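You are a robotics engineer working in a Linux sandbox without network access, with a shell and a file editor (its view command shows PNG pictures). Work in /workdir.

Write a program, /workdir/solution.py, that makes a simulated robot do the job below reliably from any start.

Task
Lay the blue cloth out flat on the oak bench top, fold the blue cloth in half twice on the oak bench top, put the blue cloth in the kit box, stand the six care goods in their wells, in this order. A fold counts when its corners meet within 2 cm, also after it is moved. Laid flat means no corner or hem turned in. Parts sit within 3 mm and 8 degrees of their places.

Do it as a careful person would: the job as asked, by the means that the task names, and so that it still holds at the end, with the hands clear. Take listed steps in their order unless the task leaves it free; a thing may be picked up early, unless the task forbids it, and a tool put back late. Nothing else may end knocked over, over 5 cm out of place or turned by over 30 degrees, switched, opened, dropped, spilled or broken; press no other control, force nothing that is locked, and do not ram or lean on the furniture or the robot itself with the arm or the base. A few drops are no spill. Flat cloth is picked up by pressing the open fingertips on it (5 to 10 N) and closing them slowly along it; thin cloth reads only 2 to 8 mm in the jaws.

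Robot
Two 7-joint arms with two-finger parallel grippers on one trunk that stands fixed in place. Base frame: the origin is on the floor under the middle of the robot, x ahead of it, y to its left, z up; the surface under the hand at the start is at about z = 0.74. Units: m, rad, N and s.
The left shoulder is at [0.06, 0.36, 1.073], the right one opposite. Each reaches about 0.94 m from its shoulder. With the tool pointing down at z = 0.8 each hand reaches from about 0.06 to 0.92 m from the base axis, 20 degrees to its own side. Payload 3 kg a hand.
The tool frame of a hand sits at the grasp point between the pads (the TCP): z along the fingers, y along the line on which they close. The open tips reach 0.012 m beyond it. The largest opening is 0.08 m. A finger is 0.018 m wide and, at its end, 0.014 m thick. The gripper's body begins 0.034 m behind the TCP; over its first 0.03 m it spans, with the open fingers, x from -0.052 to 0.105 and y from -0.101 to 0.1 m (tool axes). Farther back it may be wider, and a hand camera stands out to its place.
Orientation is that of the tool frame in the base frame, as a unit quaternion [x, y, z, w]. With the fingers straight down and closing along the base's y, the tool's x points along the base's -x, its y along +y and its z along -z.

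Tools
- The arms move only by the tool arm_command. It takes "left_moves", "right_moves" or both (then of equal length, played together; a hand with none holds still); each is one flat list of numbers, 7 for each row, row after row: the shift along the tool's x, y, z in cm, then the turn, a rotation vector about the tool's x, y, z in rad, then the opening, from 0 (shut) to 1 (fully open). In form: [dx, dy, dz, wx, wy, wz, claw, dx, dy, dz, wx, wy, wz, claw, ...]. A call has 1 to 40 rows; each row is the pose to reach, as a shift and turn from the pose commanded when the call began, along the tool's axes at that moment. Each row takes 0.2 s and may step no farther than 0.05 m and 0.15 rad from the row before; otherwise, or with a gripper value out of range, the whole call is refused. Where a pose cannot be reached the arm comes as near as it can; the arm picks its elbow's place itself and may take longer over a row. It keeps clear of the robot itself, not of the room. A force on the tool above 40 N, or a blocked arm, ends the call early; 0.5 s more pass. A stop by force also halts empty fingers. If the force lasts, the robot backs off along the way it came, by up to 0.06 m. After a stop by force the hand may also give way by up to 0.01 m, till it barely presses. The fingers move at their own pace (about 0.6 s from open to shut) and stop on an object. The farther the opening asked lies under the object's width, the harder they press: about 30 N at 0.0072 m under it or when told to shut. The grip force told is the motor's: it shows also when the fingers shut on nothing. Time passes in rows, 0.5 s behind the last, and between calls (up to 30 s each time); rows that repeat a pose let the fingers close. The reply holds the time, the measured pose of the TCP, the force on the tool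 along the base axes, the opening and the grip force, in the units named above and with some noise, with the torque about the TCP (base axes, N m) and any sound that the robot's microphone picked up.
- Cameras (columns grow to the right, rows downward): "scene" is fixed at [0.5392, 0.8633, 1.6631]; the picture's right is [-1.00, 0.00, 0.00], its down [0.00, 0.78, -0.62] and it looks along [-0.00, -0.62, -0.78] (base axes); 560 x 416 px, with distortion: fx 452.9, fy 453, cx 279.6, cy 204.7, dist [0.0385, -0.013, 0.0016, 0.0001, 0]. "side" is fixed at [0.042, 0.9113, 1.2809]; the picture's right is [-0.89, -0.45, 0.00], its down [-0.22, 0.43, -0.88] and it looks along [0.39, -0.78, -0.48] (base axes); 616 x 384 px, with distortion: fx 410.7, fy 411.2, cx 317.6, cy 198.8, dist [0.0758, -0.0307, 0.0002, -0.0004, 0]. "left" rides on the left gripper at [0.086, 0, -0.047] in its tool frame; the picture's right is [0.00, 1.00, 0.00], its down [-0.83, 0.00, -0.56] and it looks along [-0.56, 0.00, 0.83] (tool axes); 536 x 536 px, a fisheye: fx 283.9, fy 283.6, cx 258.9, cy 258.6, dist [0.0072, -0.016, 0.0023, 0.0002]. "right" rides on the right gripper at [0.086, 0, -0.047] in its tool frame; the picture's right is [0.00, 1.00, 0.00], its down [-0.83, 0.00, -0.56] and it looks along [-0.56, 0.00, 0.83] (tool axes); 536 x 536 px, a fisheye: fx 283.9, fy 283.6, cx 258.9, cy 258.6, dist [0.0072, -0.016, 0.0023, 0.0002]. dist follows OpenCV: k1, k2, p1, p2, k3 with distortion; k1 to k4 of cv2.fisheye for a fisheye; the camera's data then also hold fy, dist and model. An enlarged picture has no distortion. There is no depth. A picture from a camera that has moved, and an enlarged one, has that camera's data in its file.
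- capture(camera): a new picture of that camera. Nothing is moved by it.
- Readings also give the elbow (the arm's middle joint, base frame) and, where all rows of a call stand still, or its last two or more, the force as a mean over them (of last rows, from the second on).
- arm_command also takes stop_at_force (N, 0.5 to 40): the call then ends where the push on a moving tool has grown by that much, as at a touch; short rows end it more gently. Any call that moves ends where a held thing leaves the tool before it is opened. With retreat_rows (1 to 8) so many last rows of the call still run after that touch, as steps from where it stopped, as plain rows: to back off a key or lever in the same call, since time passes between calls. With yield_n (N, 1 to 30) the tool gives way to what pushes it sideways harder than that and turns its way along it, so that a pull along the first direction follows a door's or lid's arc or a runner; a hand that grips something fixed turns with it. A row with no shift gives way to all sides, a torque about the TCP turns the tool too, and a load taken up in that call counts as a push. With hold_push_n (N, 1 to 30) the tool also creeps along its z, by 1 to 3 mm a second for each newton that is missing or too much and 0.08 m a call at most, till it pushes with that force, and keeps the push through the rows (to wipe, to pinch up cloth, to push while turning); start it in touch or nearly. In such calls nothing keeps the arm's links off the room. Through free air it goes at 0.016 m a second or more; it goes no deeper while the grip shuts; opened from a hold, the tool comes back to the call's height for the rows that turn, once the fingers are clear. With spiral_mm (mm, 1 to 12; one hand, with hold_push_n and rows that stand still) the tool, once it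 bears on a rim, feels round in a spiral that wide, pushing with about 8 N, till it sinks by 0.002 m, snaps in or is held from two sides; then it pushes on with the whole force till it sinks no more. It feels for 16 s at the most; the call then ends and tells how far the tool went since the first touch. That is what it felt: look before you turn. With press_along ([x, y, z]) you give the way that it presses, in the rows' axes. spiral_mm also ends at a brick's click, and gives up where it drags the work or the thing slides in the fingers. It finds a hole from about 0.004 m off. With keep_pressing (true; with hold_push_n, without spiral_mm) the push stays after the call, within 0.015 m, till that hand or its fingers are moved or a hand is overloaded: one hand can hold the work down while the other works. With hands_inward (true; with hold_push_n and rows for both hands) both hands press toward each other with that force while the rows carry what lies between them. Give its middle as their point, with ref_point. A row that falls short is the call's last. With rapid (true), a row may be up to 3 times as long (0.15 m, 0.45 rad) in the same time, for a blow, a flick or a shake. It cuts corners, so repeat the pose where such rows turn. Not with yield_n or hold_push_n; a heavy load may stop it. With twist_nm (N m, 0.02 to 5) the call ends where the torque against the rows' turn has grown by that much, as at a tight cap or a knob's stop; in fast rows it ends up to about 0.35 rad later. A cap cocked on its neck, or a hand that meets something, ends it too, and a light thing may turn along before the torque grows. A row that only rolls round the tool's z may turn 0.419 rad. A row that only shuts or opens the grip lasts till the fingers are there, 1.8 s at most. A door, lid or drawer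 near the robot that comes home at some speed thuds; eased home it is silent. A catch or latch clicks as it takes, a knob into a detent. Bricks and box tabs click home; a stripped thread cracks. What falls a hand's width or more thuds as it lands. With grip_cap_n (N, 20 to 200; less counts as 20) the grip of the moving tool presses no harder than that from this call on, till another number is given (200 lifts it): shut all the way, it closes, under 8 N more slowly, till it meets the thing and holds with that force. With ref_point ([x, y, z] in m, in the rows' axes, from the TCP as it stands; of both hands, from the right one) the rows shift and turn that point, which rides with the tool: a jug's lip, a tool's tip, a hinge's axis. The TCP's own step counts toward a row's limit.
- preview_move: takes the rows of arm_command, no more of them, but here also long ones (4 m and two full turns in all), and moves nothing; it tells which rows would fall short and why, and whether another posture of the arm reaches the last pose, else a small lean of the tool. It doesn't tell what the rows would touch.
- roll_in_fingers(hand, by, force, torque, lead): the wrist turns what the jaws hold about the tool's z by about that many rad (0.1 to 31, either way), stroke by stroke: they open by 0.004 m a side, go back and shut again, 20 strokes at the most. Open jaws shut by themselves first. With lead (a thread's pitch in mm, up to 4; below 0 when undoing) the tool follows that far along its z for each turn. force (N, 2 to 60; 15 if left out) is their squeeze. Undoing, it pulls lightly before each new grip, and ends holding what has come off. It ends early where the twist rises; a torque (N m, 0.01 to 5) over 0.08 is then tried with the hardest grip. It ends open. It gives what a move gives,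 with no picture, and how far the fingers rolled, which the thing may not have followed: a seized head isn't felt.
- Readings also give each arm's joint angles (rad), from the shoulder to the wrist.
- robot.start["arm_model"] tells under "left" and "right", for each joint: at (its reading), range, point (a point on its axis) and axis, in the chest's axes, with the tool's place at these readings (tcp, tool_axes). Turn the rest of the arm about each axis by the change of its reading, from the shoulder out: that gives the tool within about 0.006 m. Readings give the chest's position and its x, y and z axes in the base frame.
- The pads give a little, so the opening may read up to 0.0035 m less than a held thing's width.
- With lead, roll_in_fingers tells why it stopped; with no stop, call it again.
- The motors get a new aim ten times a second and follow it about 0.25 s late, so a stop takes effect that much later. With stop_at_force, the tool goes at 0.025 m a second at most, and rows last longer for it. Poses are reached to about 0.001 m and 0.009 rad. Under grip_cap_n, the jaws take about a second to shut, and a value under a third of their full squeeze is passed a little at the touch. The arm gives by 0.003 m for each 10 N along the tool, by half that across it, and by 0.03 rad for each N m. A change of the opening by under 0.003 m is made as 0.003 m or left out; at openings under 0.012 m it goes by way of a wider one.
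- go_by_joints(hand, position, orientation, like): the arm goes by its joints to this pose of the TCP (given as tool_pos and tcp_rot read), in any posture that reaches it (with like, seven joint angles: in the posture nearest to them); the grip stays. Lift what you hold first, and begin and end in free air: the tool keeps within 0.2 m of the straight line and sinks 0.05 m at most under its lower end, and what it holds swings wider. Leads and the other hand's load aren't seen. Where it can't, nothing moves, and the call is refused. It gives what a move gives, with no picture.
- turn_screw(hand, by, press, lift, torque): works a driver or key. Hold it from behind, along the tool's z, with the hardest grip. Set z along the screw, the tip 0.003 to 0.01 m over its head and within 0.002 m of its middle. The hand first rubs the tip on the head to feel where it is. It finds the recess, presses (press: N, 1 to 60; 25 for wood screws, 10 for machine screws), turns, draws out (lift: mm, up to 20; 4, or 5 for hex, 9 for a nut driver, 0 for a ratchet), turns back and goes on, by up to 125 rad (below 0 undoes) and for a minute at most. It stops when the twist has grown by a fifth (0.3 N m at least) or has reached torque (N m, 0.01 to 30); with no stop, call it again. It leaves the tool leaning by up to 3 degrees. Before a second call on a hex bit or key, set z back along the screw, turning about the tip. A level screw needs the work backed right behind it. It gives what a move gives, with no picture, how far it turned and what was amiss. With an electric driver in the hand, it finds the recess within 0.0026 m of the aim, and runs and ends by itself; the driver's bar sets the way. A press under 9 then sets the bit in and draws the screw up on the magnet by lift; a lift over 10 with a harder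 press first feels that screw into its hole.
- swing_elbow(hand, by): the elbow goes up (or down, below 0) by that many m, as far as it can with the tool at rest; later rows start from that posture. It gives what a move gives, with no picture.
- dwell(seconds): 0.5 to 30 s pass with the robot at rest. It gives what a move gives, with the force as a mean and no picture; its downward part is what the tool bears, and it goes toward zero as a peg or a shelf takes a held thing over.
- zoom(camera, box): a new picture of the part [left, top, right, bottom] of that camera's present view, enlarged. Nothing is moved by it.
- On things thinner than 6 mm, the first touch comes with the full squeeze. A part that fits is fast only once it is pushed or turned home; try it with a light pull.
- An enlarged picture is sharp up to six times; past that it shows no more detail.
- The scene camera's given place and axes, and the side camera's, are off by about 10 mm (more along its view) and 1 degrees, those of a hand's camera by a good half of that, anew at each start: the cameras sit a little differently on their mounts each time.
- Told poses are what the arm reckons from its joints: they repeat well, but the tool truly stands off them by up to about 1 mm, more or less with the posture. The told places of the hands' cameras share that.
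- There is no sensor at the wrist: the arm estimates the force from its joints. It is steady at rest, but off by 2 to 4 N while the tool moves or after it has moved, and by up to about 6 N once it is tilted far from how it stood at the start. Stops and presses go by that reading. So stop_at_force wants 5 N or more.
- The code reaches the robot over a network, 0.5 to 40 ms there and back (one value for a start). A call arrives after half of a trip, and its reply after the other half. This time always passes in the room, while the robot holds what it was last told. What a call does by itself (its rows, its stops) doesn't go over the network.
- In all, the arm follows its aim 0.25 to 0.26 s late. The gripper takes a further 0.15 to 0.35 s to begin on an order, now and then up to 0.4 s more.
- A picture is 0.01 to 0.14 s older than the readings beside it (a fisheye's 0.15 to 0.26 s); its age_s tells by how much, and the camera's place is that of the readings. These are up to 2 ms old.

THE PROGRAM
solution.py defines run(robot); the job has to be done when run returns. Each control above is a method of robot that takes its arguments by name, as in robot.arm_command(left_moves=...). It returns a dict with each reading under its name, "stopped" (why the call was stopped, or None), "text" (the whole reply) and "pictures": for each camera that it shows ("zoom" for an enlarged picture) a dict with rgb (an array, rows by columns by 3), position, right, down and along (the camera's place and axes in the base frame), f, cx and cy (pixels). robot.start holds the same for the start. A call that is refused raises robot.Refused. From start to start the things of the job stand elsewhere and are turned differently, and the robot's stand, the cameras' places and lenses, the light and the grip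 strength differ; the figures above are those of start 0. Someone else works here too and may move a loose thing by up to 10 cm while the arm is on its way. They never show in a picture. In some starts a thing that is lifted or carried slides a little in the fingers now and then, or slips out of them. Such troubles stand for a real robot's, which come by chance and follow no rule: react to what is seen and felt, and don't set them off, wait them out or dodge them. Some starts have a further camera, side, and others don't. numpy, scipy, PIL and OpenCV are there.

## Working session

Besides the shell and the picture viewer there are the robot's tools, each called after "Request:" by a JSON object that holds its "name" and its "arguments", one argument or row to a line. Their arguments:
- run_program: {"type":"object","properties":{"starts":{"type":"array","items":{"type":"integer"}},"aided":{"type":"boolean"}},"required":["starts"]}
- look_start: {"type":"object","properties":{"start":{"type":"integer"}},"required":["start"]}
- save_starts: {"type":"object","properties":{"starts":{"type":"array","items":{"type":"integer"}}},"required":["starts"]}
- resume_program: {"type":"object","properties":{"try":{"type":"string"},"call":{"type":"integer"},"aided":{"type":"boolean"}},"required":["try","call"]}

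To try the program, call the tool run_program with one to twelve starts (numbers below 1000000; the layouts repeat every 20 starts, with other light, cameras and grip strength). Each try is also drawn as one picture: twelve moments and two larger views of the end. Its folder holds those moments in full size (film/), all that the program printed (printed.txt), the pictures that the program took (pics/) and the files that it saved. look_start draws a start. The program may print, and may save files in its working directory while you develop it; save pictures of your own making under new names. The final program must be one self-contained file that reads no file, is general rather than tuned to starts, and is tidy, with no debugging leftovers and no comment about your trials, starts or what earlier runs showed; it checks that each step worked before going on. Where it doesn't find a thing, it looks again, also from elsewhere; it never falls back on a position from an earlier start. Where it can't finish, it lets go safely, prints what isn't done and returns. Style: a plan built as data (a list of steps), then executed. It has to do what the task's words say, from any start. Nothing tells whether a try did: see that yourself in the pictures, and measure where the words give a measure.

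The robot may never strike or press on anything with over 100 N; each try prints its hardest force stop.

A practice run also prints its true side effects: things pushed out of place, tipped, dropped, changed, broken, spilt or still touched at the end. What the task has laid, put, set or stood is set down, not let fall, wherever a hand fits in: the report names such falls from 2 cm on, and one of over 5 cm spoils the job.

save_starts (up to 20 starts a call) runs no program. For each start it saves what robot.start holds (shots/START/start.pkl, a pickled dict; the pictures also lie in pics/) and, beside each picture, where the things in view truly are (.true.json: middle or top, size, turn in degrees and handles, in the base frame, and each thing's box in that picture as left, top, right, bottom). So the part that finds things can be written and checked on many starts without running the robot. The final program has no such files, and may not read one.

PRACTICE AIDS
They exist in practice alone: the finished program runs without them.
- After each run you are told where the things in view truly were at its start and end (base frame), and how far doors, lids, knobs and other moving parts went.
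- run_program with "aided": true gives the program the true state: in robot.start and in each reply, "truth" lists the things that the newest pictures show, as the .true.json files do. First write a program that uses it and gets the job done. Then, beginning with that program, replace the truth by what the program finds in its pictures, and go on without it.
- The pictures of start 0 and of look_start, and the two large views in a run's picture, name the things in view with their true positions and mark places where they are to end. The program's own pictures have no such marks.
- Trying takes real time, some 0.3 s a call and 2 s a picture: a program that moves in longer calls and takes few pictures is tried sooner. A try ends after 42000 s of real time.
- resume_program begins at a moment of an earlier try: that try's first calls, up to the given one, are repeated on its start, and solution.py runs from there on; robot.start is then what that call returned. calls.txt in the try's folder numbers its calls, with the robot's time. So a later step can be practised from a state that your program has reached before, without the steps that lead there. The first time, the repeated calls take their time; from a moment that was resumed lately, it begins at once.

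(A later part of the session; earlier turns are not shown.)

```bash
cd /workdir; cat src/f_goods.py src/h_plan.py
```

```text
# ---------------------------------------------------------------- handling the goods

HOVER_Z = 0.88
PITCHES = (0, -0.1, -0.2, -0.32, -0.45, -0.56, 0.15, 0.3, 0.45, 0.56)
YAWS = np.arange(-2.5, 2.51, 0.2)       # from the middle of the wrist's range

# span: of the good between the fingers; height: of the TCP over the floor; across: from the yaw to a lying good's axis
Hold = namedtuple("Hold", "good span height pitch across", defaults=(None,))


def standing_holds(good):
    """On the body, yet high enough for the fingertips to clear the box."""
    return [Hold(good, good.width, max(0.035, good.height - 0.030) + 0.007 * abs(pitch), pitch) for pitch in PITCHES]


def lying_holds(good):
    """By the sides, or by the ends."""
    return [Hold(good, good.height if quarter % 2 else good.width, max(good.width / 2, 0.0145) + 0.004 * abs(pitch),
                 pitch, quarter * np.pi / 2) for quarter, pitch in product(range(4), (0, -0.2, 0.2, -0.4, 0.35, -0.55, -0.7))]


def raising_holds(good):
    """A slanting hold on a lying good, and the same hold once the good stands: the hand leans as far as it can."""
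    height = min(good.width / 2 + 0.009, 0.025)
    lying = np.arctan2(0.034, 0.052) + np.arcsin((height - 0.0015) / np.hypot(0.034, 0.052))
    upright = np.pi / 2 - lying - 0.05
    from_foot = max(0.105 * np.sin(upright) - 0.034 * np.cos(upright) + 0.003, 0.035)
    return Hold(good, good.width, height, -lying, 0.0), Hold(good, good.width, from_foot, upright)


def pose_for(hold, xy, floor, yaw):
    yaw = wrap(yaw, middle_yaw("right", xy))
    return pitched(xy, floor + hold.height, yaw, hold.pitch, min(hold.span + 0.016, FULL_GAP))


class Goods:
    """Picks the care goods up with the right hand and sets them down again."""

    def __init__(self, arms, room):
        self.arms, self.room = arms, room
        self.hold = None            # how the last good was gripped

    def best_pose(self, options, xy, floor):
        """Of these holds and yaws at xy, the roomiest and plainest: its pose, the hold and the room."""
        middle, posts = middle_yaw("right", xy), self.room.posts(but=options[0][0].good)
        posts = posts[(norm(posts[:, :2] - xy) < 0.16) & (np.abs(posts[:, 3] - floor) > 0.001)]
        rated = []
        for hold, yaw in options:
            pose = pose_for(hold, xy, floor, yaw)
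            if all(in_reach("right", pose._replace(z=z)) for z in (pose.z, CLEAR_Z)):
                free = clearance(pose, posts, self.arms.walls)
                cost = 0.012 * abs(hold.pitch) + 0.001 * abs(pose.yaw - middle + 0.6) + 0.2 * hold.span
                rated.append((min(free, 0.012) - cost - (free < 0.001), pose, hold, free))
        if not rated:
            raise Trouble(f"no pose reaches the {options[0][0].good.name}")
        return max(rated, key=lambda option: option[0])[1:]

    def any_yaw(self, holds, xy, floor):
        return self.best_pose(list(product(holds, middle_yaw("right", xy) + YAWS)), xy, floor)

    def sight_pose(self, pose):
        """A hovering pose, as the given one is turned, with the camera as nearly over it as can be."""
        hover = pose._replace(z=HOVER_Z)
        ahead = 0.13 * np.tan(max(pitch_of(pose) - 0.1, 0.0))
        offset = rotation_of(hover).apply(CAMERA_ON_TOOL)[:2] + ahead * unit(pose.yaw)
        for share in (1.0, 0.7, 0.4):
            moved = shifted(hover, -share * offset)
            if in_reach("right", moved) and clearance(moved, self.room.bystanders, self.arms.walls) > 0.015:
                return moved
        return hover

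    def find(self, good):
        """Looks at the good from close by, aslant and from above, and tells how it stands or lies."""
        arms, room = self.arms, self.room
        for _ in range(3):
            room.overview(good)
            pose, *_ = self.any_yaw(standing_holds(good), room.goods[good], max(room.floors_at(room.goods[good])))
            arms.travel({"right": pose._replace(z=CLEAR_Z)}, rest=1)
            aslant = arms.look("right")
            if room.look_for_goods([aslant], [good]) or norm(room.goods[good] - xy_of(pose)) > 0.03:
                continue
            arms.go({"right": [self.sight_pose(shifted(pose, room.goods[good] - xy_of(pose)))]}, rest=1)
            placement = locate([aslant, arms.look("right")], good, room.goods[good], room.floors_at(room.goods[good]))
            found(good,placement)
            if placement.fit > 0.3:
                room.goods[good] = middle_of_good(good, placement)[:2]
                return placement
        raise Trouble(f"the {good.name} was not where it had been seen")

    def hover_over(self, good, placement, pose):
        """Brings the open fingers just over the good; returns the pose, moved to where the good is seen from there."""
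        arms = self.arms
        over = placement.foot[2] + (good.height if stands(placement) else good.width / 2) + TIP + 0.014
        arms.go({"right": arms.route("right", pose._replace(z=over))[int(arms.pose("right").z < CLEAR_Z):]}, rest=1)
        silhouettes = [Silhouette(arms.look("right"), good, middle_of_good(good, placement))]
        seen = fit_level(silhouettes, placement)
        found(good,seen)
        if seen.fit < 0.6 * placement.fit or norm(seen.foot - placement.foot) > 0.01:
            raise Trouble(f"the {good.name} was not where it had been seen")
        return shifted(pose, (seen.foot - placement.foot)[:2] * 0.7)

    def grip(self, placement, pose, hold):
        arms = self.arms
        pose = self.hover_over(hold.good, placement, pose)
        if stands(placement):
            arms.go({"right": [pose]}, step=0.012, rest=1)
        elif self.lower(pose, arms.pose("right").z) > 0.006:
            raise Trouble(f"the fingers do not fit round the {hold.good.name}")
        else:
            arms.move({"right": [pose._replace(z=max(pose.z, arms.pose("right").z + 0.001))]})
        arms.set_gap(["right"], 0.0)
        self.hold = hold
        self.check_hold()
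        arms.go({"right": [arms.pose("right")._replace(z=CLEAR_Z)]}, step=0.03)
        self.check_hold()

    def pick(self, good, placement):
        """Picks the good up as it stands or lies."""
        middle = middle_of_good(good, placement)
        if stands(placement):
            pose, hold, free = self.any_yaw(standing_holds(good), middle[:2], placement.foot[2])
        else:
            floor = middle[2] - good.width / 2 if len(self.room.floors_at(middle[:2])) > 1 else BENCH_Z
            options = [(hold, heading(placement.axis) - hold.across) for hold in lying_holds(good)]
            pose, hold, free = self.best_pose(options, middle[:2], floor)
        log('pick',good.name,np.array(pose[2:6]),hold[1:],'free',free)
        if free < (0.001 if stands(placement) else -0.004):
            raise Trouble(f"there is no room round the {good.name}")
        self.grip(placement, pose, hold)

    def is_holding(self):
        arms = self.arms
        return self.hold and arms.asked_gap["right"] == 0 and -0.007 < arms.gap("right") - self.hold.span < 0.004

    def check_hold(self):
        if not self.is_holding():
            raise Trouble(f"the {self.hold.good.name} is not in the fingers")

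    def lower(self, pose, from_z):
        """Lowers the hand towards the pose until something touches; returns how high above the pose that was."""
        arms = self.arms
        arms.go({"right": [pose._replace(z=from_z)]}, rest=1)
        arms.go({"right": [pose._replace(z=from_z)]})
        arms.move({"right": [pose._replace(z=pose.z - 0.001)]}, step=0.0025, rest=1, stop_at_force=6)
        return arms.pose("right").z - pose.z

    def release(self):
        arms, hold = self.arms, self.hold
        pose = arms.pose("right")._replace(gap=min(hold.span + 0.016, FULL_GAP))
        if self.room.clearance(pose, but=hold.good) < 0.003:
            pose = pose._replace(gap=hold.span + 0.009)
        arms.set_gap(["right"], pose.gap)
        arms.go({"right": [pose._replace(z=pose.z + 0.04)]}, step=0.015)
        arms.go({"right": [pose._replace(z=CLEAR_Z)]})
        self.room.goods[hold.good] = xy_of(pose)

    def set_down(self, pose):
        """Carries the held good there, lowers it onto the bench and lets go."""
        pose = pose._replace(z=pose.z - 0.002, gap=0.0)
        self.arms.travel({"right": pose._replace(z=CLEAR_Z)})
        self.check_hold()
        self.lower(pose, pose.z + 0.03)
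        self.check_hold()
        self.release()

    def set_aside(self):
        """Sets the held good down beside the box, out of the cloth's way."""
        room = self.room
        spots = np.array(list(product(np.arange(room.edges[0] + 0.05, room.edges[1] - 0.12, 0.01),
                                      np.arange(room.edges[2] + 0.13, room.bay[1] + 0.02, 0.01))))
        xy = self.freest(spots[norm(spots - room.bay) > 0.15])
        self.set_down(self.any_yaw([self.hold], xy, BENCH_Z)[0])

    def freest(self, spots):
        """Of these spots, one in easy reach and with room round it."""
        room = self.room
        spots = spots[np.abs(norm(spots - SHOULDER["right"][:2]) - 0.55) < 0.19]
        posts = room.posts(but=self.hold.good)
        free = (norm(spots[:, None] - posts[:, :2]) - posts[:, 2] + 0.04 * (posts[:, 3] <= BOX_TOP_Z)).min(1)
        return spots[np.argmax(np.minimum(free, 0.10) + 0.3 * np.minimum(spots[:, 0] - room.edges[0], 0.10)
                               + 0.1 * np.minimum(norm(spots - room.bay), 0.22)
                               - 0.02 * norm(spots - room.wells[self.hold.good]))]

    def open_spot(self):
        """A free spot where the cloth was worked, and the heading from the shoulder to it."""
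        xy = self.freest(self.room.work + np.array(list(product(np.arange(-0.06, 0.13, 0.03), (-0.06, 0, 0.06)))))
        return xy, heading(xy - SHOULDER["right"][:2])

    def raise_up(self, good, placement):
        """Stands a fallen good up; if it does not lie right for that, only lays it down so that it does."""
        lying, upright = raising_holds(good)
        xy = (placement.foot + upright.height * placement.axis)[:2]
        pose = pose_for(lying, xy, BENCH_Z, heading(placement.axis))
        outward = unit(heading(xy - SHOULDER["right"][:2]))
        if (all(in_reach("right", pose._replace(z=z)) for z in (pose.z, CLEAR_Z))
                and placement.axis[:2] @ outward < -0.5 and self.room.clearance(pose, but=good) > 0.001):
            log('RAISE',np.array(pose))
            self.grip(placement, pose, lying)
            self.hold = upright
            xy, way = self.open_spot()
            self.set_down(self.best_pose([(upright, way + turn) for turn in (0, -0.4, 0.4)], xy, BENCH_Z)[0])
        else:
            log('LAYOUT')
            self.pick(good, placement)
            xy, way = self.open_spot()
            options = [(self.hold, way + np.pi + turn - self.hold.across) for turn in (-0.3, -0.6)]
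            self.set_down(self.best_pose(options, xy, BENCH_Z)[0])

    def aim_at_well(self, good):
        """Looks at the well and at the good in the fingers; returns the pose that seats the good."""
        arms, room = self.arms, self.room
        for attempt in range(4):
            pose = self.any_yaw([self.hold], room.wells[good], WELL_FLOOR_Z)[0]._replace(gap=0.0)
            arms.travel({"right": self.sight_pose(pose)._replace(z=CLEAR_Z + 0.08 * (attempt % 2))}, rest=1)
            self.check_hold()
            view, foot = arms.look("right"), arms.pose("right")[:3] - self.hold.height * UP
            moved, held = room.follow_box(view), fit_slide(view, good, foot)
            log('well',good.name,moved,np.array(pose[3:6]),'slide',(held.foot-foot)[2]*1000,'fit',held.fit)
            if held.fit < 0.55:
                raise Trouble(f"the {good.name} has shifted in the fingers")
            if moved is not None and moved < 0.01 and attempt % 2 == 0:
                return shifted(pose, room.wells[good] - xy_of(pose), max(foot[2] - held.foot[2] - 0.003, 0.0))
        raise Trouble(f"the well of the {good.name} is not to be seen")

    def seat(self, good):
        """Stands the held good in its well."""
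        arms = self.arms
        pose = self.aim_at_well(good)
        if self.room.clearance(pose._replace(gap=good.width + 0.009), but=good) < 0.0005:
            raise Trouble(f"there is no room round the well of the {good.name}")
        arms.go({"right": [pose._replace(z=CLEAR_Z)]})
        short = self.lower(pose._replace(z=pose.z - 0.001), pose.z + INSERT_Z - WELL_FLOOR_Z + 0.025)
        self.check_hold()
        if short > 0.010:
            down = rotation_of(arms.pose("right")).inv().apply(-UP)
            arms.move({"right": [arms.pose("right")]}, rest=1, hold_push_n=10, spiral_mm=4,
                      press_along=[float(v) for v in down])
            short = arms.pose("right").z - pose.z
        log('seat',good.name,'short',short*1000,'off',(xy_of(arms.pose('right'))-xy_of(pose))*1000)
        if short > 0.012:
            raise Trouble(f"the {good.name} did not go into its well")
        self.release()
        self.room.seated.add(good)

    def clear_away(self, good):
        """Sets the good aside if it is in the cloth's way."""
        room = self.room
        if good not in room.goods or self.hold and self.hold.good == good:
            room.overview(good)
        if room.in_cloths_way(room.goods[good]):
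            self.pick(good, self.find(good))
            self.set_aside()

    def stand_in_well(self, good):
        room = self.room
        for _ in range(5):
            if good in room.seated:
                return
            placement = self.find(good)
            if not stands(placement):
                self.raise_up(good, placement)
            elif norm(room.goods[good] - room.wells[good]) < 0.007:
                room.seated.add(good)
            else:
                self.pick(good, placement)
                return self.seat(good)
        raise Trouble(f"the {good.name} does not stay upright")

    def check_all(self):
        """Looks into the box once more, from two sides: no well may be empty and no good elsewhere."""
        room = self.room
        middle = room.wells_middle()
        views = [self.arms.look_from("right", view_pose("right", middle + [shift, 0], 0.0, 0.28)) for shift in (0, -0.14)]
        empty = find_wells(views[0], middle - 0.12, middle + 0.12)[:, :2]
        for good in GOODS:
            xy = find_good(views, good, room.edges)
            log('check',good.name,None if xy is None else np.round((xy-room.wells[good])*1000),len(empty))
            if (norm(empty - room.wells[good]) < 0.01).any() or xy is not None and norm(xy - room.wells[good]) > 0.03:
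                room.seated.discard(good)
        if len(room.seated) < len(GOODS):
            raise Trouble("not every good stands in its well")

    def let_go(self):
        """Rises, and sets a held good down on the bench: beside the box, else wherever the hand is."""
        arms = self.arms
        arms.move({"right": [arms.pose("right")._replace(z=max(arms.pose("right").z, CLEAR_Z))]}, step=0.03)
        if self.is_holding():
            with suppress(Trouble):
                self.set_aside()
        if self.is_holding():
            self.lower(arms.pose("right")._replace(z=BENCH_Z + self.hold.height), CLEAR_Z)
            self.release()



# ---------------------------------------------------------------- the plan

# undo: how to let go after a failure; back: how many steps earlier to begin again; vital: later steps depend on it
Step = namedtuple("Step", "name action undo tries back vital", defaults=(3, 0, True))


def make_plan(arms):
    room = Room(arms)
    goods, cloth = Goods(arms, room), Cloth(arms, room)
    spreader, folder = Spreader(cloth), Folder(cloth)
    return [
        Step("look over the bench", room.survey, arms.part_hands),
        *[Step(f"get the {good.name} out of the cloth's way", partial(goods.clear_away, good), goods.let_go,
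               tries=5, vital=False) for good in GOODS],
        Step("lay the cloth out flat", spreader.spread, cloth.let_go, tries=2),
        Step("fold the cloth in half", folder.fold_first, cloth.let_go, tries=5, back=1),
        Step("fold the cloth in half again", folder.fold_second, cloth.let_go, tries=4, back=2),
        Step("put the cloth in the kit box", folder.stow, cloth.let_go, tries=3, back=3),
        *[Step(f"stand the {good.name} in its well", partial(goods.stand_in_well, good), goods.let_go,
               tries=6, vital=False) for good in GOODS],
        Step("have every good in its well", goods.check_all, goods.let_go, back=len(GOODS), vital=False),
    ]


def execute(plan):
    """Takes the steps in their order, repeating those that fail. Returns the names of those not done."""
    failures, done, index = Counter(), set(), 0
    while index < len(plan):
        step = plan[index]
        log('STEP',step.name,'call',_N[0]); TAG[0]='see_'+'-'.join(step.name.split()[:3:2]+step.name.split()[-1:])
        try:
            step.action()
            done.add(index)
            index += 1
        except Trouble as trouble:
            print(f"could not {step.name}: {trouble}")
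            log('FAILED',trouble)
            with suppress(Trouble):
                step.undo()
            failures[index] += 1
            done -= set(range(index - step.back, index + 1)) if step.vital else {index}
            if failures[index] < step.tries and not hurry(step):
                index -= step.back
            elif step.vital and not hurry(step):
                break
            else:
                failures[index] = 0
                index += 1
    return [step.name for index, step in enumerate(plan) if index not in done]


def run(robot):
    arms = Arms(robot)
    left_undone = execute(make_plan(arms))
    with suppress(Trouble):
        arms.travel({hand: parked(hand) for hand in HANDS})
    print("not done: " + "; ".join(left_undone) if left_undone else "the job is done")
```

```bash
cd /workdir; cat src/g_cloth.py
```

```text
# ---------------------------------------------------------------- handling the cloth

TOUCH_Z = BENCH_Z + TIP + 0.006     # of the TCP, just short of pressing on the cloth
PINCH_GAP = 0.044
SWINGS = (0, -0.4, 0.4, -0.8, 0.8)


class Cloth:
    """Looks at the cloth, pinches it and lets it go."""

    def __init__(self, arms, room):
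        self.arms, self.room = arms, room
        self.shape = None
        self.shunned = []           # hands and places at which a pinch has just failed

    def outline_in(self, view, grain=0.001):
        room = self.room
        low, high = room.edges[[0, 2]] + 0.003, room.edges[[1, 3]] - 0.003
        plan = view.plan(low, high, BENCH_Z + 0.002, grain)
        blue = ((warmth(plan) < -0.02) & (plan[..., 1] > plan[..., 0])).astype(np.uint8)
        box = room.bay + turned([(-0.11, -0.11), (-0.11, 0.11), (0.22, 0.11), (0.22, -0.11)], room.box_heading())
        in_box = cv2.fillConvexPoly(np.zeros_like(blue), np.int32((box - low)[:, ::-1] / grain), 1)
        blue &= (in_box == 0) | (plan[..., 1] > 1.28 * plan[..., 0] + 3)
        found = outlines(cv2.morphologyEx(blue, cv2.MORPH_OPEN, np.ones((3, 3))), low, grain)
        outline, area = max(found, key=lambda f: f[1], default=(None, 0.0))
        return Shape(outline) if area > 0.004 else None

    def aside(self, hand):
        """Where a hand waits while the other one works on the cloth."""
        return Pose(0.58, self.room.work[1] + 0.44 * SIDE[hand], 0.96, -SIDE[hand] * np.pi / 2)

    def see(self, around=None):
        """Finds the cloth's outline from above; looks from elsewhere if it is not under the camera."""
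        work = self.room.work
        if around is None:
            around = work if self.shape else work + [0, 0.15]
        for shift in ((0, 0), (0, 0.25), (0, -0.25), (0.15, 0.1), (-0.1, 0.1)):
            above = {h: view_pose(h, around - [0, 0.02 * SIDE[h]], -SIDE[h] * np.pi / 2, 0.38, 0.45) for h in HANDS}
            hand, other = sorted(HANDS, key=lambda h: norm(camera_place(above[h])[:2] - around) + 0.015 * SIDE[h])
            self.shape = self.outline_in(self.arms.look_from(hand, above[hand], {other: self.aside(other)}))
            if self.shape and norm(self.shape.middle - around) < 0.13:
                return self.shape
            around = self.shape.middle if self.shape else work + shift
        raise Trouble("the cloth is not to be seen")

    def pinch_poses(self, hand, xy, ridge, gap, swings=(0,)):
        """Poses that pinch up a ridge of about this heading at xy, the plainest first, with their cost."""
        middle, options = middle_yaw(hand, xy), []
        cramped = 4 * max(0.42 - norm(xy - SHOULDER[hand][:2]), 0.0)
        shunned = any(h == hand and norm(xy - place) < 0.01 for h, place in self.shunned)
        for flip, swing, pitch in product((0, np.pi), swings, (0, -0.15, 0.15, -0.3, 0.3, 0.45)):
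            pose = pitched(xy, TOUCH_Z, wrap(ridge + flip + swing, middle), pitch, gap)
            if in_reach(hand, pose) and self.room.clearance(pose) > 0.004 and not shunned:
                options.append((cramped + 0.5 * abs(swing) + abs(pitch) + 0.03 * abs(pose.yaw - middle), pose))
        return sorted(options)

    def pinch_one(self, hand, *spot):
        options = self.pinch_poses(hand, *spot)
        if not options:
            raise Trouble(f"the {hand} hand cannot reach the cloth")
        return {hand: options[0][1]}

    def pinch_pair(self, spots, swings=(0,), turn=0.0):
        """The cost of poses for both hands that leave room between the arms, and the poses (None if there are none)."""
        options = [[(cost, pose, arm_balls(hand, pose)) for cost, pose in self.pinch_poses(hand, *spot, swings)
                    if abs(pose.yaw + turn - middle_yaw(hand, self.room.work + [0, 0.12 * SIDE[hand]])) < 2.3]
                   for hand, spot in zip(HANDS, spots)]
        for left, right in sorted(product(*options), key=lambda pair: pair[0][0] + pair[1][0]):
            if room_between(left[2], right[2]) > 0.029:
                return left[0] + right[0], dict(left=left[1], right=right[1])
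        return np.inf, None

    def come_down(self, poses):
        """Brings the fingertips to just over the cloth, two hands from outside; an idle hand steps aside."""
        if not poses:
            raise Trouble("the hands cannot both reach the cloth")
        arms = self.arms
        self.shunned += [(h, xy_of(p)) for h, p in poses.items()]
        ways = {h: arms.route(h, self.aside(h)) for h in HANDS}
        for hand, pose in poses.items():
            outside, above = (within_reach(hand, shifted(pose, by, 0.09)) for by in (apart(poses, hand), (0, 0)))
            ways[hand] = arms.route(hand, outside._replace(z=CLEAR_Z)) + [above, pose._replace(z=pose.z + 0.012)]
        arms.go(ways)
        arms.go({h: [p] for h, p in poses.items()}, step=0.012)

    def pinch(self, poses, drifts=None, force=7):
        """Presses the open fingertips on the cloth and shuts them slowly, drifting so that no hem is strained."""
        arms = self.arms
        self.come_down(poses)
        arms.move({h: [shifted(p, drifts[h] * k if drifts else (0, 0))._replace(gap=p.gap * (1 - k))
                       for k in np.linspace(0, 1, 9)] for h, p in poses.items()}, lead=3, rest=6, hold_push_n=force)
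        self.lift(poses, 0.03)
        self.check_hold(poses)

    def gather(self, poses):
        """Pushes up an arch of cloth and shuts the fingers on it once they are off the bench, so that it stays upright."""
        arms = self.arms
        self.come_down(poses)
        arms.move({h: [p] for h, p in poses.items()}, rest=5, hold_push_n=V['force'])
        arms.move({h: [p._replace(z=arms.pose(h).z, gap=gap) for gap in np.linspace(p.gap, 0.028, 4)]
                   for h, p in poses.items()}, lead=2, rest=5, hold_push_n=V['force'])
        self.lift(poses, 0.016, step=0.006, rest=1)
        arms.set_gap(poses, 0.0)
        self.check_hold(poses)

    def lift(self, hands, height, **options):
        self.arms.move({h: [shifted(self.arms.pose(h), (0, 0), height)] for h in hands}, **options)

    def check_hold(self, hands):
        log('hold',{h:self.arms.gap(h) for h in hands})
        if min(map(self.arms.gap, hands)) < 0.0007:
            raise Trouble("the cloth is not in the fingers")
        self.shunned = []

    def press_and_slide(self, slides, gap):
        """Presses lightly on the cloth while the hands slide and the fingers open to this gap; then lifts them."""
        arms = self.arms
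        poses = {h: arms.pose(h) for h in slides}
        arms.move({h: [shifted(p, slides[h] * k)._replace(gap=p.gap + (gap - p.gap) * k) for k in np.linspace(0, 1, 6)]
                   for h, p in poses.items()}, lead=3, rest=2, hold_push_n=5)
        self.rise(slides)
        self.shunned = []

    def rise(self, hands):
        poses = {h: self.arms.pose(h) for h in hands}
        self.arms.go({h: [within_reach(h, shifted(p, by, dz)) for by, dz in (((0, 0), 0.05), (apart(poses, h), 0.09))]
                      for h, p in poses.items()}, step=0.025)

    def carry(self, poses, stations, width=None):
        """The ways of one hand, or of two as a pair, through stations (middle, height over the bench, turn so far)."""
        ways = {hand: [] for hand in poses}
        for (middle, height, turn), (hand, pose) in product(stations, poses.items()):
            offset = xy_of(pose) - middle_of(poses)
            xy = middle + turned(offset * width / 2 / norm(offset) if width else offset, turn)
            moved = Pose(*xy, BENCH_Z + height, pose.yaw + turn, *turned(pose[4:6], turn), 0.0)
            ways[hand].append(within_reach(hand, moved))
        return ways

    def let_go(self):
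        """Lowers the cloth if it hangs from a hand, opens the fingers and takes the hands away."""
        arms = self.arms
        holding = [h for h in HANDS if arms.asked_gap[h] == 0 and arms.gap(h) > 0.0007]
        if holding:
            arms.move({h: [within_reach(h, arms.pose(h)._replace(z=min(arms.pose(h).z, BENCH_Z + 0.05)))] for h in holding})
            arms.set_gap(holding, 0.04)
        arms.part_hands()


def middle_of(poses):
    return np.mean([xy_of(pose) for pose in poses.values()], axis=0)


def apart(poses, hand):
    """A step away from the other hand, if there is one: the longer, the closer they are."""
    offset = xy_of(poses[hand]) - middle_of(poses)
    return (len(poses) - 1) * np.clip(0.15 - norm(offset), 0.02, 0.09) * unit(heading(offset))


# ---------------------------------------------------------------- spreading the cloth

class Spreader:
    """Works on the cloth until it lies flat."""

    def __init__(self, cloth):
        self.cloth, self.arms, self.room = cloth, cloth.arms, cloth.room
        self.strokes = []           # their directions, since the cloth was last laid down
        self.held = []              # the places at which it was let go then
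        self.largest = 0.0          # the share of its area that has shown at best
        self.stalls = 0             # how often in a row that has not grown

    def spread(self, rounds=40):
        self.strokes, self.held, self.largest, self.stalls = [], [], 0.0, 0
        for done in range(rounds):
            shape = self.cloth.see()
            report(done,shape)
            if len(self.strokes) >= 2 and shape.is_flat(0.011 + 0.0004 * done):
                return
            try:
                if shape.is_nearly_square() and len(self.strokes) < (4 if shape.share > 0.89 else 2):
                    self.smooth(shape)
                else:
                    self.rehang(shape)
            except Trouble as trouble:
                print("while spreading the cloth:", trouble)
                log('TROUBLE',trouble)
                self.cloth.let_go()
        raise Trouble("the cloth does not lie flat")

    def rehang(self, shape):
        """Hangs the cloth by two corners and lays it down; where that has not helped, it takes other holds."""
        self.stalls = 0 if shape.share > self.largest + 0.04 else self.stalls + 1
        self.largest, self.strokes = max(self.largest, shape.share), []
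        square, doubled = shape.is_nearly_square(), shape.share < 0.65
        over = square and shape.share > 0.88 and max(tip.short for tip in shape.tips()) > BLUNT
        stuck = self.stalls >= (4 if shape.share < 0.7 else 9)
        poses = not stuck and self.best_pair(shape, self.held if square or self.stalls > doubled else [],
                                             deep=doubled and self.stalls % 2)
        log('LAY' if poses else 'TOW',over,self.stalls,[np.array(p[:4]) for p in (poses or {}).values()])
        if poses:
            self.stretch_and_lay(shape, poses, over)
            self.held = [xy_of(self.arms.pose(hand)) for hand in HANDS]
        else:
            self.largest, self.stalls, self.held = 0.0, 0, []
            self.tow(shape, aloft=stuck)

    def best_pair(self, shape, shunned, deep):
        """The poses for the two vertices that are most worth holding, or None."""
        pairs = [(pair_merit(shape, a, b) - 0.9 * sum(norm(v.xy - xy) < 0.08 for v in (a, b) for xy in shunned), a, b)
                 for a, b in permutations(shape.vertices, 2)
                 if norm(a.xy - b.xy) > 0.13 and abs(wrap(heading(a.xy - b.xy) - np.pi / 2)) < 1.45]
        best = (max((pair[0] for pair in pairs), default=0) - 1.5 - len(shunned), None)
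        for merit, a, b in sorted(pairs, key=lambda pair: -pair[0]):
            if merit < best[0]:
                break
            spots = [spot_at(a, deep), spot_at(b, deep)]
            turn = wrap(np.pi / 2 - heading(spots[0][0] - spots[1][0]))
            cost, poses = self.cloth.pinch_pair(spots, SWINGS, turn)
            best = max(best, (merit - 0.5 * cost - 0.2 * abs(turn), poses), key=lambda option: option[0])
        return best[1]

    def tow(self, shape, aloft):
        """Drags the cloth to the work square; from the box's side, or if it is there already, it goes through the air."""
        cloth, work = self.cloth, self.room.work
        way = work - shape.middle
        hand = "right" if way[1] > 0.12 else "left"
        aloft = aloft or hand == "right" or norm(way) < 0.05
        ahead = shape.points[np.argmax((shape.points - shape.middle) @ way
                                       - 3 * np.abs(cross(shape.points - shape.middle, way)))]
        xy = shape.middle + (0.6 if aloft or shape.share > 0.4 else 0.1) * (ahead - shape.middle)
        poses = cloth.pinch_one(hand, xy, heading(way), 0.05, (0, -0.5, 0.5, -1.0, 1.0))
        cloth.pinch(poses)
        if aloft:
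            stations = [(xy, 0.30, 0), (work + [0.13, 0], 0.28, 0), (work - [0.11, 0], 0.03, 0)]
        else:
            stations = [(xy + way, 0.045, 0), (xy + way, 0.03, 0)]
        self.arms.go(cloth.carry(poses, stations), within=0.04)
        self.arms.set_gap([hand], 0.05)

    def stretch_and_lay(self, shape, poses, over):
        """Hangs the cloth from both hands, draws it taut and lays it down behind them, the other way up if `over`."""
        arms, cloth = self.arms, self.cloth
        across = xy_of(poses["left"]) - xy_of(poses["right"])
        turn = wrap(np.pi / 2 - heading(across))
        way = np.array([np.sign(cross(across, shape.middle - middle_of(poses))) * (-1 if over else 1), 0])
        give = {h: SIDE[h] * PINCH_GAP / 2 * abs(cross(unit(p.yaw), across)) / norm(across) for h, p in poses.items()}
        cloth.pinch(poses, {h: -give[h] * across / norm(across) * (norm(across) > 0.2) for h in HANDS})
        middle, end = middle_of(poses), self.room.work + way * (CLOTH_SIDE / 2 - 0.03)
        start = np.minimum(end - 0.33 * way + [0, 0.02], 0.80)
        arms.go(cloth.carry(poses, [(middle + (start - middle) * k ** 2, 0.10 + 0.21 * k ** 0.5, turn * k)
                                    for k in np.linspace(0.1, 1, 5)], arms.span()), within=0.04)
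        arms.move(cloth.carry(poses, [(start, 0.31, turn)], 0.35), step=0.005, stop_at_force=6)
        log('stretched',round(arms.span(),3))
        end[1] += max(0.0, arms.span() - 0.25) * 0.7
        slope = ((0, 0.29), (0.35, 0.235), (0.92, 0.035), (1, 0.03 if over else TOUCH_Z - BENCH_Z))
        arms.go(cloth.carry(poses, [(start + (end - start) * k, height, turn) for k, height in slope], arms.span()),
                step=0.035)
        if over:
            arms.set_gap(HANDS, PINCH_GAP)
            cloth.rise(HANDS)
        else:
            cloth.press_and_slide({h: 0.015 * way + [0, give[h]] for h in HANDS}, PINCH_GAP)

    def smooth(self, shape):
        """Strokes two opposite tips outward, presses them down and draws their diagonal straight."""
        def need(ends):
            across = ends[0].xy - ends[1].xy
            again = sum(abs(across @ way) > 0.3 for way in self.strokes)
            return max(end.short for end in ends) - 0.2 * norm(across) - again * (0.012 + (len(self.strokes) == 1))

        tips = [Tip(tip.xy - tip.short * tip.outward, tip.outward, tip.short) if tip.short > BLUNT
                else Tip(corner.xy, tip.outward, 0.0) for tip, corner in zip(shape.tips(), shape.corners)]
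        ends = dict(zip(HANDS, max((sorted(tips[i::2], key=lambda tip: -tip.xy[1]) for i in (0, 1)), key=need)))
        across = ends["left"].xy - ends["right"].xy
        outward = {h: SIDE[h] * across / norm(across) for h in HANDS}
        self.strokes.append(outward["left"])
        depth = {h: max(0.05, end.short + 0.03) for h, end in ends.items()}
        poses = self.cloth.pinch_pair([(ends[h].xy - depth[h] * outward[h], heading(across), 0.0) for h in HANDS], SWINGS)[1]
        log('SMOOTH',[round(e.short*1000) for e in ends.values()],[np.array(p[:4]) for p in (poses or {}).values()])
        self.cloth.come_down(poses)
        self.arms.go({h: [shifted(p, reach * outward[h], -0.002) for reach in (0, depth[h] - (0.014 if ends[h].short else 0.021))]
                      for h, p in poses.items()}, step=0.008)
        slack = max(CLOTH_SIDE * np.sqrt(2) - norm(across) - sum(end.short for end in ends.values()), 0.0)
        self.cloth.press_and_slide({h: outward[h] * (slack / 2 + 0.003 + 1.5 * ends[h].short) for h in HANDS}, 0.0)


def spot_at(vertex, deep):
    """Where to pinch a vertex of the outline, the heading of the ridge, and the opening. A deep pinch takes one layer."""
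    inset = 0.055 if deep else np.clip(0.027 / np.tan(vertex.angle / 2), 0.02, 0.035)
    return vertex.xy + inset * unit(vertex.inward), vertex.inward, PINCH_GAP


# ---------------------------------------------------------------- folding the cloth and putting it away

class Folder:
    """Folds the flat cloth twice and draws it into the box."""

    def __init__(self, cloth):
        self.cloth, self.arms, self.room = cloth, cloth.arms, cloth.room

    def hang_and_lay(self, poses, ridge, end, way, sweep, drop=0.0):
        """Lifts the cloth by the ridge until both halves hang, and lays them down together, the fold leading."""
        arms, cloth = self.arms, self.cloth
        turn = wrap(heading(way) + np.pi / 2 - ridge, 0, np.pi)
        start = end - way * (sweep + 0.13)
        arms.go(cloth.carry(poses, [(middle_of(poses), 0.17, 0), (start, 0.17, turn)]), step=0.025, rest=2)
        cloth.check_hold(poses)
        hang(arms,poses,start,way)
        arms.go(cloth.carry(poses, [(start, 0.16-drop, turn), (end - 0.13 * way, 0.105, turn),
                                    (end - 0.015 * way, 0.03, turn), (end, 0.021, turn)]), step=0.025)
        if drop:
            arms.set_gap(poses, 0.03)
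            arms.go({h: [within_reach(h, shifted(arms.pose(h), way * 0.03, 0.02))] for h in poses}, step=0.02)
        else: arms.set_gap(poses, 0.02)
        cloth.rise(poses)

    def fold_first(self):
        cloth, work = self.cloth, self.room.work
        centre, lines = cloth.shape.middle_lines()
        line = max(lines, key=lambda line: abs(line[1]))
        line = line * np.sign(line[1]) * (1 - 0.044 / norm(line))
        poses = cloth.pinch_pair([(centre + SIDE[h] * line / 2, heading(line), PINCH_GAP) for h in HANDS])[1]
        cloth.pinch(poses)
        if V['pair']:
            way, middle = unit(0.6), np.array([max(work[0], 0.60), work[1] + 0.02])
            self.hang_and_lay(poses, heading(line), middle + 0.07 * way, way, 0.10, .01)
        else:
            middle = work
            self.hang_and_lay(poses, heading(line), self.room.work - [0.085, 0], unit(np.pi), 0.13, .01)
        shape = cloth.see(middle); report('f1',shape)
        if not shape.is_oblong(CLOTH_SIDE / 2, CLOTH_SIDE, 0.012):
            raise Trouble("the halves do not lie on each other")

    def fold_second(self):
        cloth, bay = self.cloth, self.room.bay
        centre, lines = cloth.shape.middle_lines()
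        ridge = wrap(heading(min(lines, key=norm)), 0.6, np.pi)
        if V['pair']:
            options = (cloth.pinch_pair([(centre + SIDE[h] * half * unit(ridge), ridge, FULL_GAP) for h in HANDS])[1]
                       for half in (0.053, 0.056, 0.059))
            poses = next(filter(None, options), None)
            way, end, sweep = unit(0.6 - np.pi / 2), self.room.work + [0.06, -0.10], 0.10
        else:
            poses = cloth.pinch_one("left", centre, ridge, FULL_GAP)
            way, end, sweep = unit(-np.pi / 2), np.array([bay[0], max(bay[1] + BAY_SIDE / 2 + 0.08, 0.0)]), 0.16
        log('FOLD2',V,[np.array(p) for p in (poses or {}).values()])
        cloth.gather(poses)
        self.hang_and_lay(poses, ridge, end, way, sweep)
        shape = cloth.see(end - 0.06 * way); report('f2',shape)
        if not shape.is_oblong(CLOTH_SIDE / 2, CLOTH_SIDE / 2, 0.012):
            raise Trouble("the quarters do not lie on each other")

    def stow(self, deep=0.022, gap=0.034):
        """Scoops up the pack's fold with the right hand and draws the pack over the rim into the box."""
        arms, cloth, room = self.arms, self.cloth, self.room
        shape = cloth.shape
        room.look_at_box()
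        into = unit(room.box_heading())
        a, b = sorted((corner.xy for corner in shape.corners), key=lambda xy: xy @ into)[2:]
        way = unit(wrap(heading(a - b) + np.pi / 2, heading(into), np.pi))
        edge = shape.points[np.abs(cross(shape.points - (a + b) / 2, way)) < 0.01]
        xy = (a + b) / 2 + way * (((edge - (a + b) / 2) @ way).max() - deep + gap / 2)
        turn = wrap(heading(into) - heading(way))
        stations = [(xy + 0.015 * way, 0.055, 0)] + [
            (room.bay + into * along, height, turn)
            for along, height in ((-0.11, 0.067), (-0.02, 0.067), (0.045, 0.028), (0.062, 0.023))]
        options = [(min(room.goods_clearance(p) for p in cloth.carry({"right": pose}, stations)["right"]), cost, pose)
                   for cost, pose in cloth.pinch_poses("right", xy, heading(way) + np.pi / 2, gap)]
        if not options:
            raise Trouble("the right hand cannot reach the pack")
        pose = min(options, key=lambda option: option[1] - 50 * min(option[0], 0.015))[2]
        poses = {"right": shifted(pose, (0, 0), 0.004)}
        cloth.pinch(poses, {"right": -way * gap / 2}, force=6)
        arms.go(cloth.carry(poses, stations), step=0.02)
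        arms.set_gap(poses, 0.024)
        cloth.rise(poses)
        self.check_stowed()

    def check_stowed(self):
        room = self.room
        room.look_at_box()
        shape = self.cloth.see(room.bay); report('box',shape)
        if np.abs(turned(shape.points - room.bay, -room.box_heading())).max() > BAY_SIDE / 2:
            raise Trouble("the cloth is not inside the box")
        if not shape.is_oblong(CLOTH_SIDE / 2, CLOTH_SIDE / 2, 0.014):
            raise Trouble("the cloth has not stayed folded")
```

```bash
cd /workdir; cat dev/hooks.py dev/res.py dev/full.py dev/x.py; cat sumrun.sh r.sh lg.sh; cat queue.txt
```

```text
# ================= development hooks
import time as _time, pickle as _pickle
_T0=_time.time(); _N=[0,0]; _ARMS=[None]; TAG=['']
def log(*a):
    with open('log.txt','a') as f, np.printoptions(precision=4,suppress=True,linewidth=200): print(*a,file=f)
def truth(name):
    for t in _ARMS[0].readings.get('truth') or []:
        if t['name']==name: return t
_TR={}
_call=Arms.call
def _logged(self,control,**kw):
    _ARMS[0]=self
    try: r=_call(self,control,**kw)
    except Trouble as e:
        log('REFUSED',control,e); raise
    _N[0]+=1
    for t in r.get('truth') or []: _TR[t['name']]=t
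    if control in('capture','zoom'):
        _N[1]+=1; cam=kw['camera']; c=truth('blue cloth')
        _pickle.dump({'pic':r['pictures'][cam if control=='capture' else 'zoom'],'cloth':c,'mount':self.mount.get(cam),'truth':r.get('truth'),'st':{k:v for k,v in self.readings.items() if k not in('pictures','text','truth')}},open(f'snap{_N[1]:03d}_{TAG[0]}_{cam}.pkl','wb'))
        log(f'#{_N[0]} snap{_N[1]} {cam} {TAG[0]}',(c.get('own_corners'),c.get('lies_open'),c.get('top_z')) if c else '')
    else:
        hs=[h for h in HANDS if h+'_moves' in kw or kw.get('hand')==h]
        n=max([len(kw.get(h+'_moves',[]))//7 for h in HANDS])
        msg=f"#{_N[0]} {control if control!='arm_command' else ''} n={n} {({k:v for k,v in kw.items() if 'moves' not in k}) or ''} real={_time.time()-_T0:.0f} clk={r.get('clock')}"
        if control=='preview_move': msg+=' '+r['text']
        else:
            for h in hs: msg+=f" {h[0].upper()}={np.round(self.pose(h)[:6],4).tolist()} F={r.get(h+'_force')} o={r.get(h+'_opening')} g={r.get(h+'_gripper_force')}"
            if r.get('stopped'): msg+=' STOP '+str(r['stopped'])[:200]
            extra=[l for l in r['text'].split('\n') if any(w in l for w in('short','reach','sound','heard','limit','left the')) and not r.get('stopped')]
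            if extra: msg+='\nTEXT '+' | '.join(extra)[:400]
        log(msg)
    return r
Arms.call=_logged
_STARTS={(0.6581,0.2306):0,(0.4804,0.0669):1,(0.483,0.0473):2,(0.5956,0.2632):3,(0.676,0.1743):4,(0.5148,0.1834):5,(0.4802,0.0689):6,(0.5914,0.1984):7,(0.4807,0.2654):8,(0.5423,0.1109):9,(0.6035,0.1539):10,(0.6719,0.0375):11,(0.5235,0.2892):12,(0.5981,0.2269):13,(0.5152,0.0684):14,(0.603,0.1384):15,(0.4085,-0.0387):16,(0.4698,0.2728):17,(0.6165,0.19):18,(0.4077,0.0501):19}
def start_id(robot):
    p=np.array(robot.start['left_tool_pos'][:2]); return min(_STARTS.items(),key=lambda kv:np.linalg.norm(p-kv[0]))[1]
def thing(robot,name):
    return [t for t in robot.start['truth'] if t['name']==name][0]

def report(tag,s=None):
    t=_TR['blue cloth']; c=np.array(t['own_corners'])
    log('SHAPE',tag,*(('area',round(s.area/CLOTH_SIDE**2,3),'frame',np.int32(norm(np.array(s.sides))*1000),'miss',int(s.missing*1000),*((np.int32(s.spans(1)*1000),np.int32(s.spans(2)[:2]*1000)) if s.is_nearly_square() else ())) if s else ()),'| open',t['lies_open'],'top',t['top_z'],np.int32([1000*norm(c[i]-c[j]) for i,j in((0,1),(1,2),(2,3),(3,0),(0,2),(1,3))]),np.int32(np.round((c-c.mean(0))[:,:2]*1000)).tolist())
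def rebuild(robot,base,gaps=None):
    import glob,re
    a=Arms(robot); room=Room(a); d=f'/workdir/runs/{base}'
    for h in HANDS: a.mount[h]=_pickle.load(open(sorted(glob.glob(f'{d}/snap*see*_{h}.pkl'))[-1],'rb'))['mount']
    l=[l for l in open(d+'/log.txt') if l.startswith('edges')][0]; v=np.array(list(map(float,re.findall(r'-?\d+\.\d*',l))))
    room.edges,room.bay,room.work=v[:4],v[4:6],v[6:8]; a.walls=(v[1]+.005,v[2]-.005)
    room.wells={g:room.bay+[0,-.145] for g in GOODS}
    for f in sorted(glob.glob(f'{d}/snap*.pkl')):
        for t in _pickle.load(open(f,'rb'))['truth'] or []: _TR[t['name']]=t
    room.goods={g:np.array(_TR[g.name]['centre'][:2]) for g in GOODS}
    C=Cloth(a,room); C.shape=True
    a.asked_gap={h:a.gap(h) if a.gap(h)>.01 else 0.0 for h in HANDS}
    return a,room,C
def variant():
    import fcntl
    with open('/workdir/queue.txt','r+') as f:
        fcntl.flock(f,fcntl.LOCK_EX); L=f.read().strip().split('\n'); f.seek(0); f.truncate(); f.write('\n'.join(L[1:]))
    log('VARIANT',L[0]); return eval('dict('+L[0]+')')
V={}
def hang(arms,poses,start,way):
    arms.look(list(poses)[-1])
    if 'blue cloth' in _TR:
        c=np.array(_TR['blue cloth']['own_corners']); log('hang',np.int32(np.c_[turned(c[:,:2]-start,-heading(way)),c[:,2]-BENCH_Z-.17]*1000).tolist())
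def found(good,p):
    t=_TR.get(good.name)
    if t: log('found',good.name,'stands' if stands(p) else 'lies','fit',round(p.fit,2),'err',np.round((middle_of_good(good,p)-t['centre'])*1000,1),'tilt',t.get('tilt'),'yaw',t.get('yaw'),round(np.degrees(heading(p.axis))))
def minutes(): return (_time.time()-_T0)/60
def hurry(step): return 'cloth' in step.name and 'way' not in step.name and minutes()>V.get('retry',40)
_survey=Room.survey
def _s(self):
    _survey(self); log('edges',self.edges,'bay',self.bay,'work',self.work)
Room.survey=_s
_see=Cloth.see
def _see2(self,around=None):
    if around is None and minutes()>V.get('limit',52): V['skip']=1; raise Trouble('out of time')
    return _see(self,around)
Cloth.see=_see2
def _skipping(f):
    def g(self):
        if V.get('skip'): raise Trouble('skipped')
        f(self)
    return g
for _n in('fold_first','fold_second','stow'): setattr(Folder,_n,_skipping(getattr(Folder,_n)))
def topple(robot):
    a=Arms(robot); plan=make_plan(a); room=plan[0].action.__self__; G=plan[-1].action.__self__; C=plan[7].action.__self__.cloth; room.survey(); R='right'; rng=np.random.default_rng(V['topple'])
    s=C.see(); poses=C.pinch_one('left',s.middle,0.,.05,(0,.5,-.5,1,-1)); C.pinch(poses); a.go(C.carry(poses,[(s.middle,.2,0),(room.work+[0,.38],.1,0),(room.work+[0,.38],.04,0)])); a.set_gap(['left'],.05)
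    for k,g in enumerate(GOODS):
        TAG[0]='top'
        try:
            G.pick(g,G.find(g)); p=a.pose(R); xy=xy_of(p)+(room.wells[g]-xy_of(p))*rng.uniform(0,.9)
            a.travel({R:within_reach(R,pitched(xy,.86,p.yaw,.5,0.))}); a.set_gap([R],.07); a.call('dwell',seconds=2); a.look(R); log('LYING',_TR[g.name])
        except Trouble as e: log('TOPPLE',e)
    log('CALL',_N[0]); log('UNDONE',execute(plan[-7:]))
_run=run
def run(robot):
    V.update(variant())
    topple(robot) if V.get('topple') else _run(robot)
    for g in GOODS: t=_TR[g.name]; log('END',g.name,t['centre'],t.get('tilt'))
V={}
def hurry(step): return False
def found(*a): pass
def hang(*a): pass
def corners(): return np.array(_TR['blue cloth']['own_corners'])
def plies(c,way):
    o=np.argsort(-c[:,:2]@way); (Lb,Ub),(Lt,Ut)=[sorted(e,key=lambda i:c[i,2]) for e in(o[:2],o[2:])]; return Ub,Lb,Lt,Ut
def tell(tag,o,way,hung=False):
    c=corners(); Ub,Lb,Lt,Ut=o; f=lambda d:[int(round(1000*(-d[2] if hung else -d[:2]@way))),int(round(1000*d[0]))]
    log('RES',tag,[f(c[i]-c[Lb]) for i in(Ub,Lt,Ut)],'gap',int(1000*norm(c[:,None,:2]-c[:,:2]).max()),'top',_TR['blue cloth']['top_z'])
def peek(a,tag):
    TAG[0]=tag; a.call('capture',camera='scene')
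def run(robot):
    V.update(variant()); a,room,C=rebuild(robot,V.get('base','037_start36')); g=V.get; L='left'; way=unit(-np.pi/2)
    TAG[0]='see'; s=C.see(room.work); report('f1',s); o=plies(corners(),way)
    if g('iron'):
        centre,lines=s.middle_lines(); long=max(lines,key=norm); long=long/norm(long); spine=centre-[norm(min(lines,key=norm))/2-g('in',.006),0]
        for k in g('spots',(0,.045,-.045,.09,-.09,.118,-.118)):
            p=C.pinch_poses(L,spine+k*long,heading(long)+np.pi/2,.016)[0][1]; p=p._replace(z=p.z+.006)
            if k==0: C.come_down({L:p})
            else: a.go({L:[shifted(a.pose(L),(0,0),.018),shifted(p,(0,0),.012),p]})
            a.move({L:[p]},rest=6,hold_push_n=g('iron'))
        C.rise([L]); s=C.see(room.work); report('f1',s)
    centre,lines=s.middle_lines(); ridge=wrap(heading(min(lines,key=norm)),0,np.pi)
    poses=C.pinch_one(L,centre+g('off',0)*unit(ridge)-way*g('bias',0),ridge,g('gap',FULL_GAP)); p=poses[L]; F=g('force',20)
    C.come_down(poses); a.move({L:[p]},rest=5,hold_push_n=F)
    a.move({L:[p._replace(z=a.pose(L).z,gap=x) for x in np.linspace(p.gap,g('narrow',.028),4)]},lead=2,rest=5,hold_push_n=F)
    C.lift(poses,g('up',.016),step=.006,rest=1); a.set_gap(poses,0.); log('hold',a.gap(L))
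    end=np.array([room.bay[0],max(room.bay[1]+.171,0.)]); start=end-way*(g('sweep',.16)+.13); turn=wrap(heading(way)+np.pi/2-ridge,0,np.pi); roll=g('roll',0)
    def at(xy,h,r=0,t=turn): return within_reach(L,Pose(*xy,BENCH_Z+h,p.yaw+t,*(-way*r),0.))
    a.go({L:[at(xy_of(p),.17,0,0),at(start,.17)]},step=.025,rest=2)
    a.go({'right':[Pose(.62,start[1]-.26,.86,np.pi/2,0,.3)]}); TAG[0]='hang'; a.look('right'); tell('hang',o,way,True); a.go({'right':[C.aside('right')]})
    low=max(.021,.103*np.sin(roll)-.034*np.cos(roll)+.006)
    a.go({L:[at(start,.16,roll),at(end-.13*way,.105,roll),at(end-.015*way,low+.009,roll),at(end,low,roll)]},step=.025)
    peek(a,'laid'); tell('laid',o,way)
    a.set_gap(poses,.02)
    if roll: a.go({L:[shifted(a.pose(L),way*.02,.012)]},step=.012)
    C.rise(poses); TAG[0]='see'; s=C.see(end-.06*way); report('f2',s); tell('f2',o,way)
#!/bin/bash
# sumrun.sh RUN : cloth history per start
for d in runs/$1_start*; do f=$d/log.txt; echo "== ${d#*start} $(grep -h VARIANT $f | cut -c9-) real=$(grep -o 'real=[0-9]*' $f | tail -1 | cut -c6-)"; python3 - $f <<'PY'
import sys,re,numpy as np
o=[]
for l in open(sys.argv[1]):
    w=l.split()
    if l.startswith('SHAPE'):
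        if w[1].isdigit(): o.append(w[3][1:4])
        else:
            c=np.array(eval(l[l.index('[['):])); D=np.linalg.norm(c[:,None]-c,axis=2)
            m=D.max() if w[1]!='f1' else np.sort(D,axis=1)[:,1].max()
            o.append(f"\n   {w[1]} {l[l.index('frame')+6:l.index('|')].strip()} GAP={m:.0f}")
    elif l.startswith(('SMOOTH','LAY ','TOW','TROUBLE')): o.append({'SM':'s','LA':'L','TO':'T','TR':'!'}[l[:2]]+('o' if w[1]=='True' else ''))
print('  ',' '.join(o))
PY
done
#!/bin/bash
for n in "$@"; do grep -hE '^(VARIANT|RES|hold|SHAPE|Trace|TROUB)' runs/${n}_start*/log.txt | sed 's/| open.*top \([0-9.]*\) .*/top \1/' | cut -c1-150; done
#!/bin/sh
# lg.sh RUN START : non-call lines of a log
grep -v '^#\|^left_\|^right_\|^left\|^righ' runs/$1_start$2/log.txt | sed 's/np.float64//g; s/Pose(.*yaw=(\(.\{5\}\).*lean_x=(\(.\{5\}\).*lean_y=(\(.\{5\}\).*gap[^)]*)/yaw \1 \2 \3/' | cut -c1-${3:-170}
```

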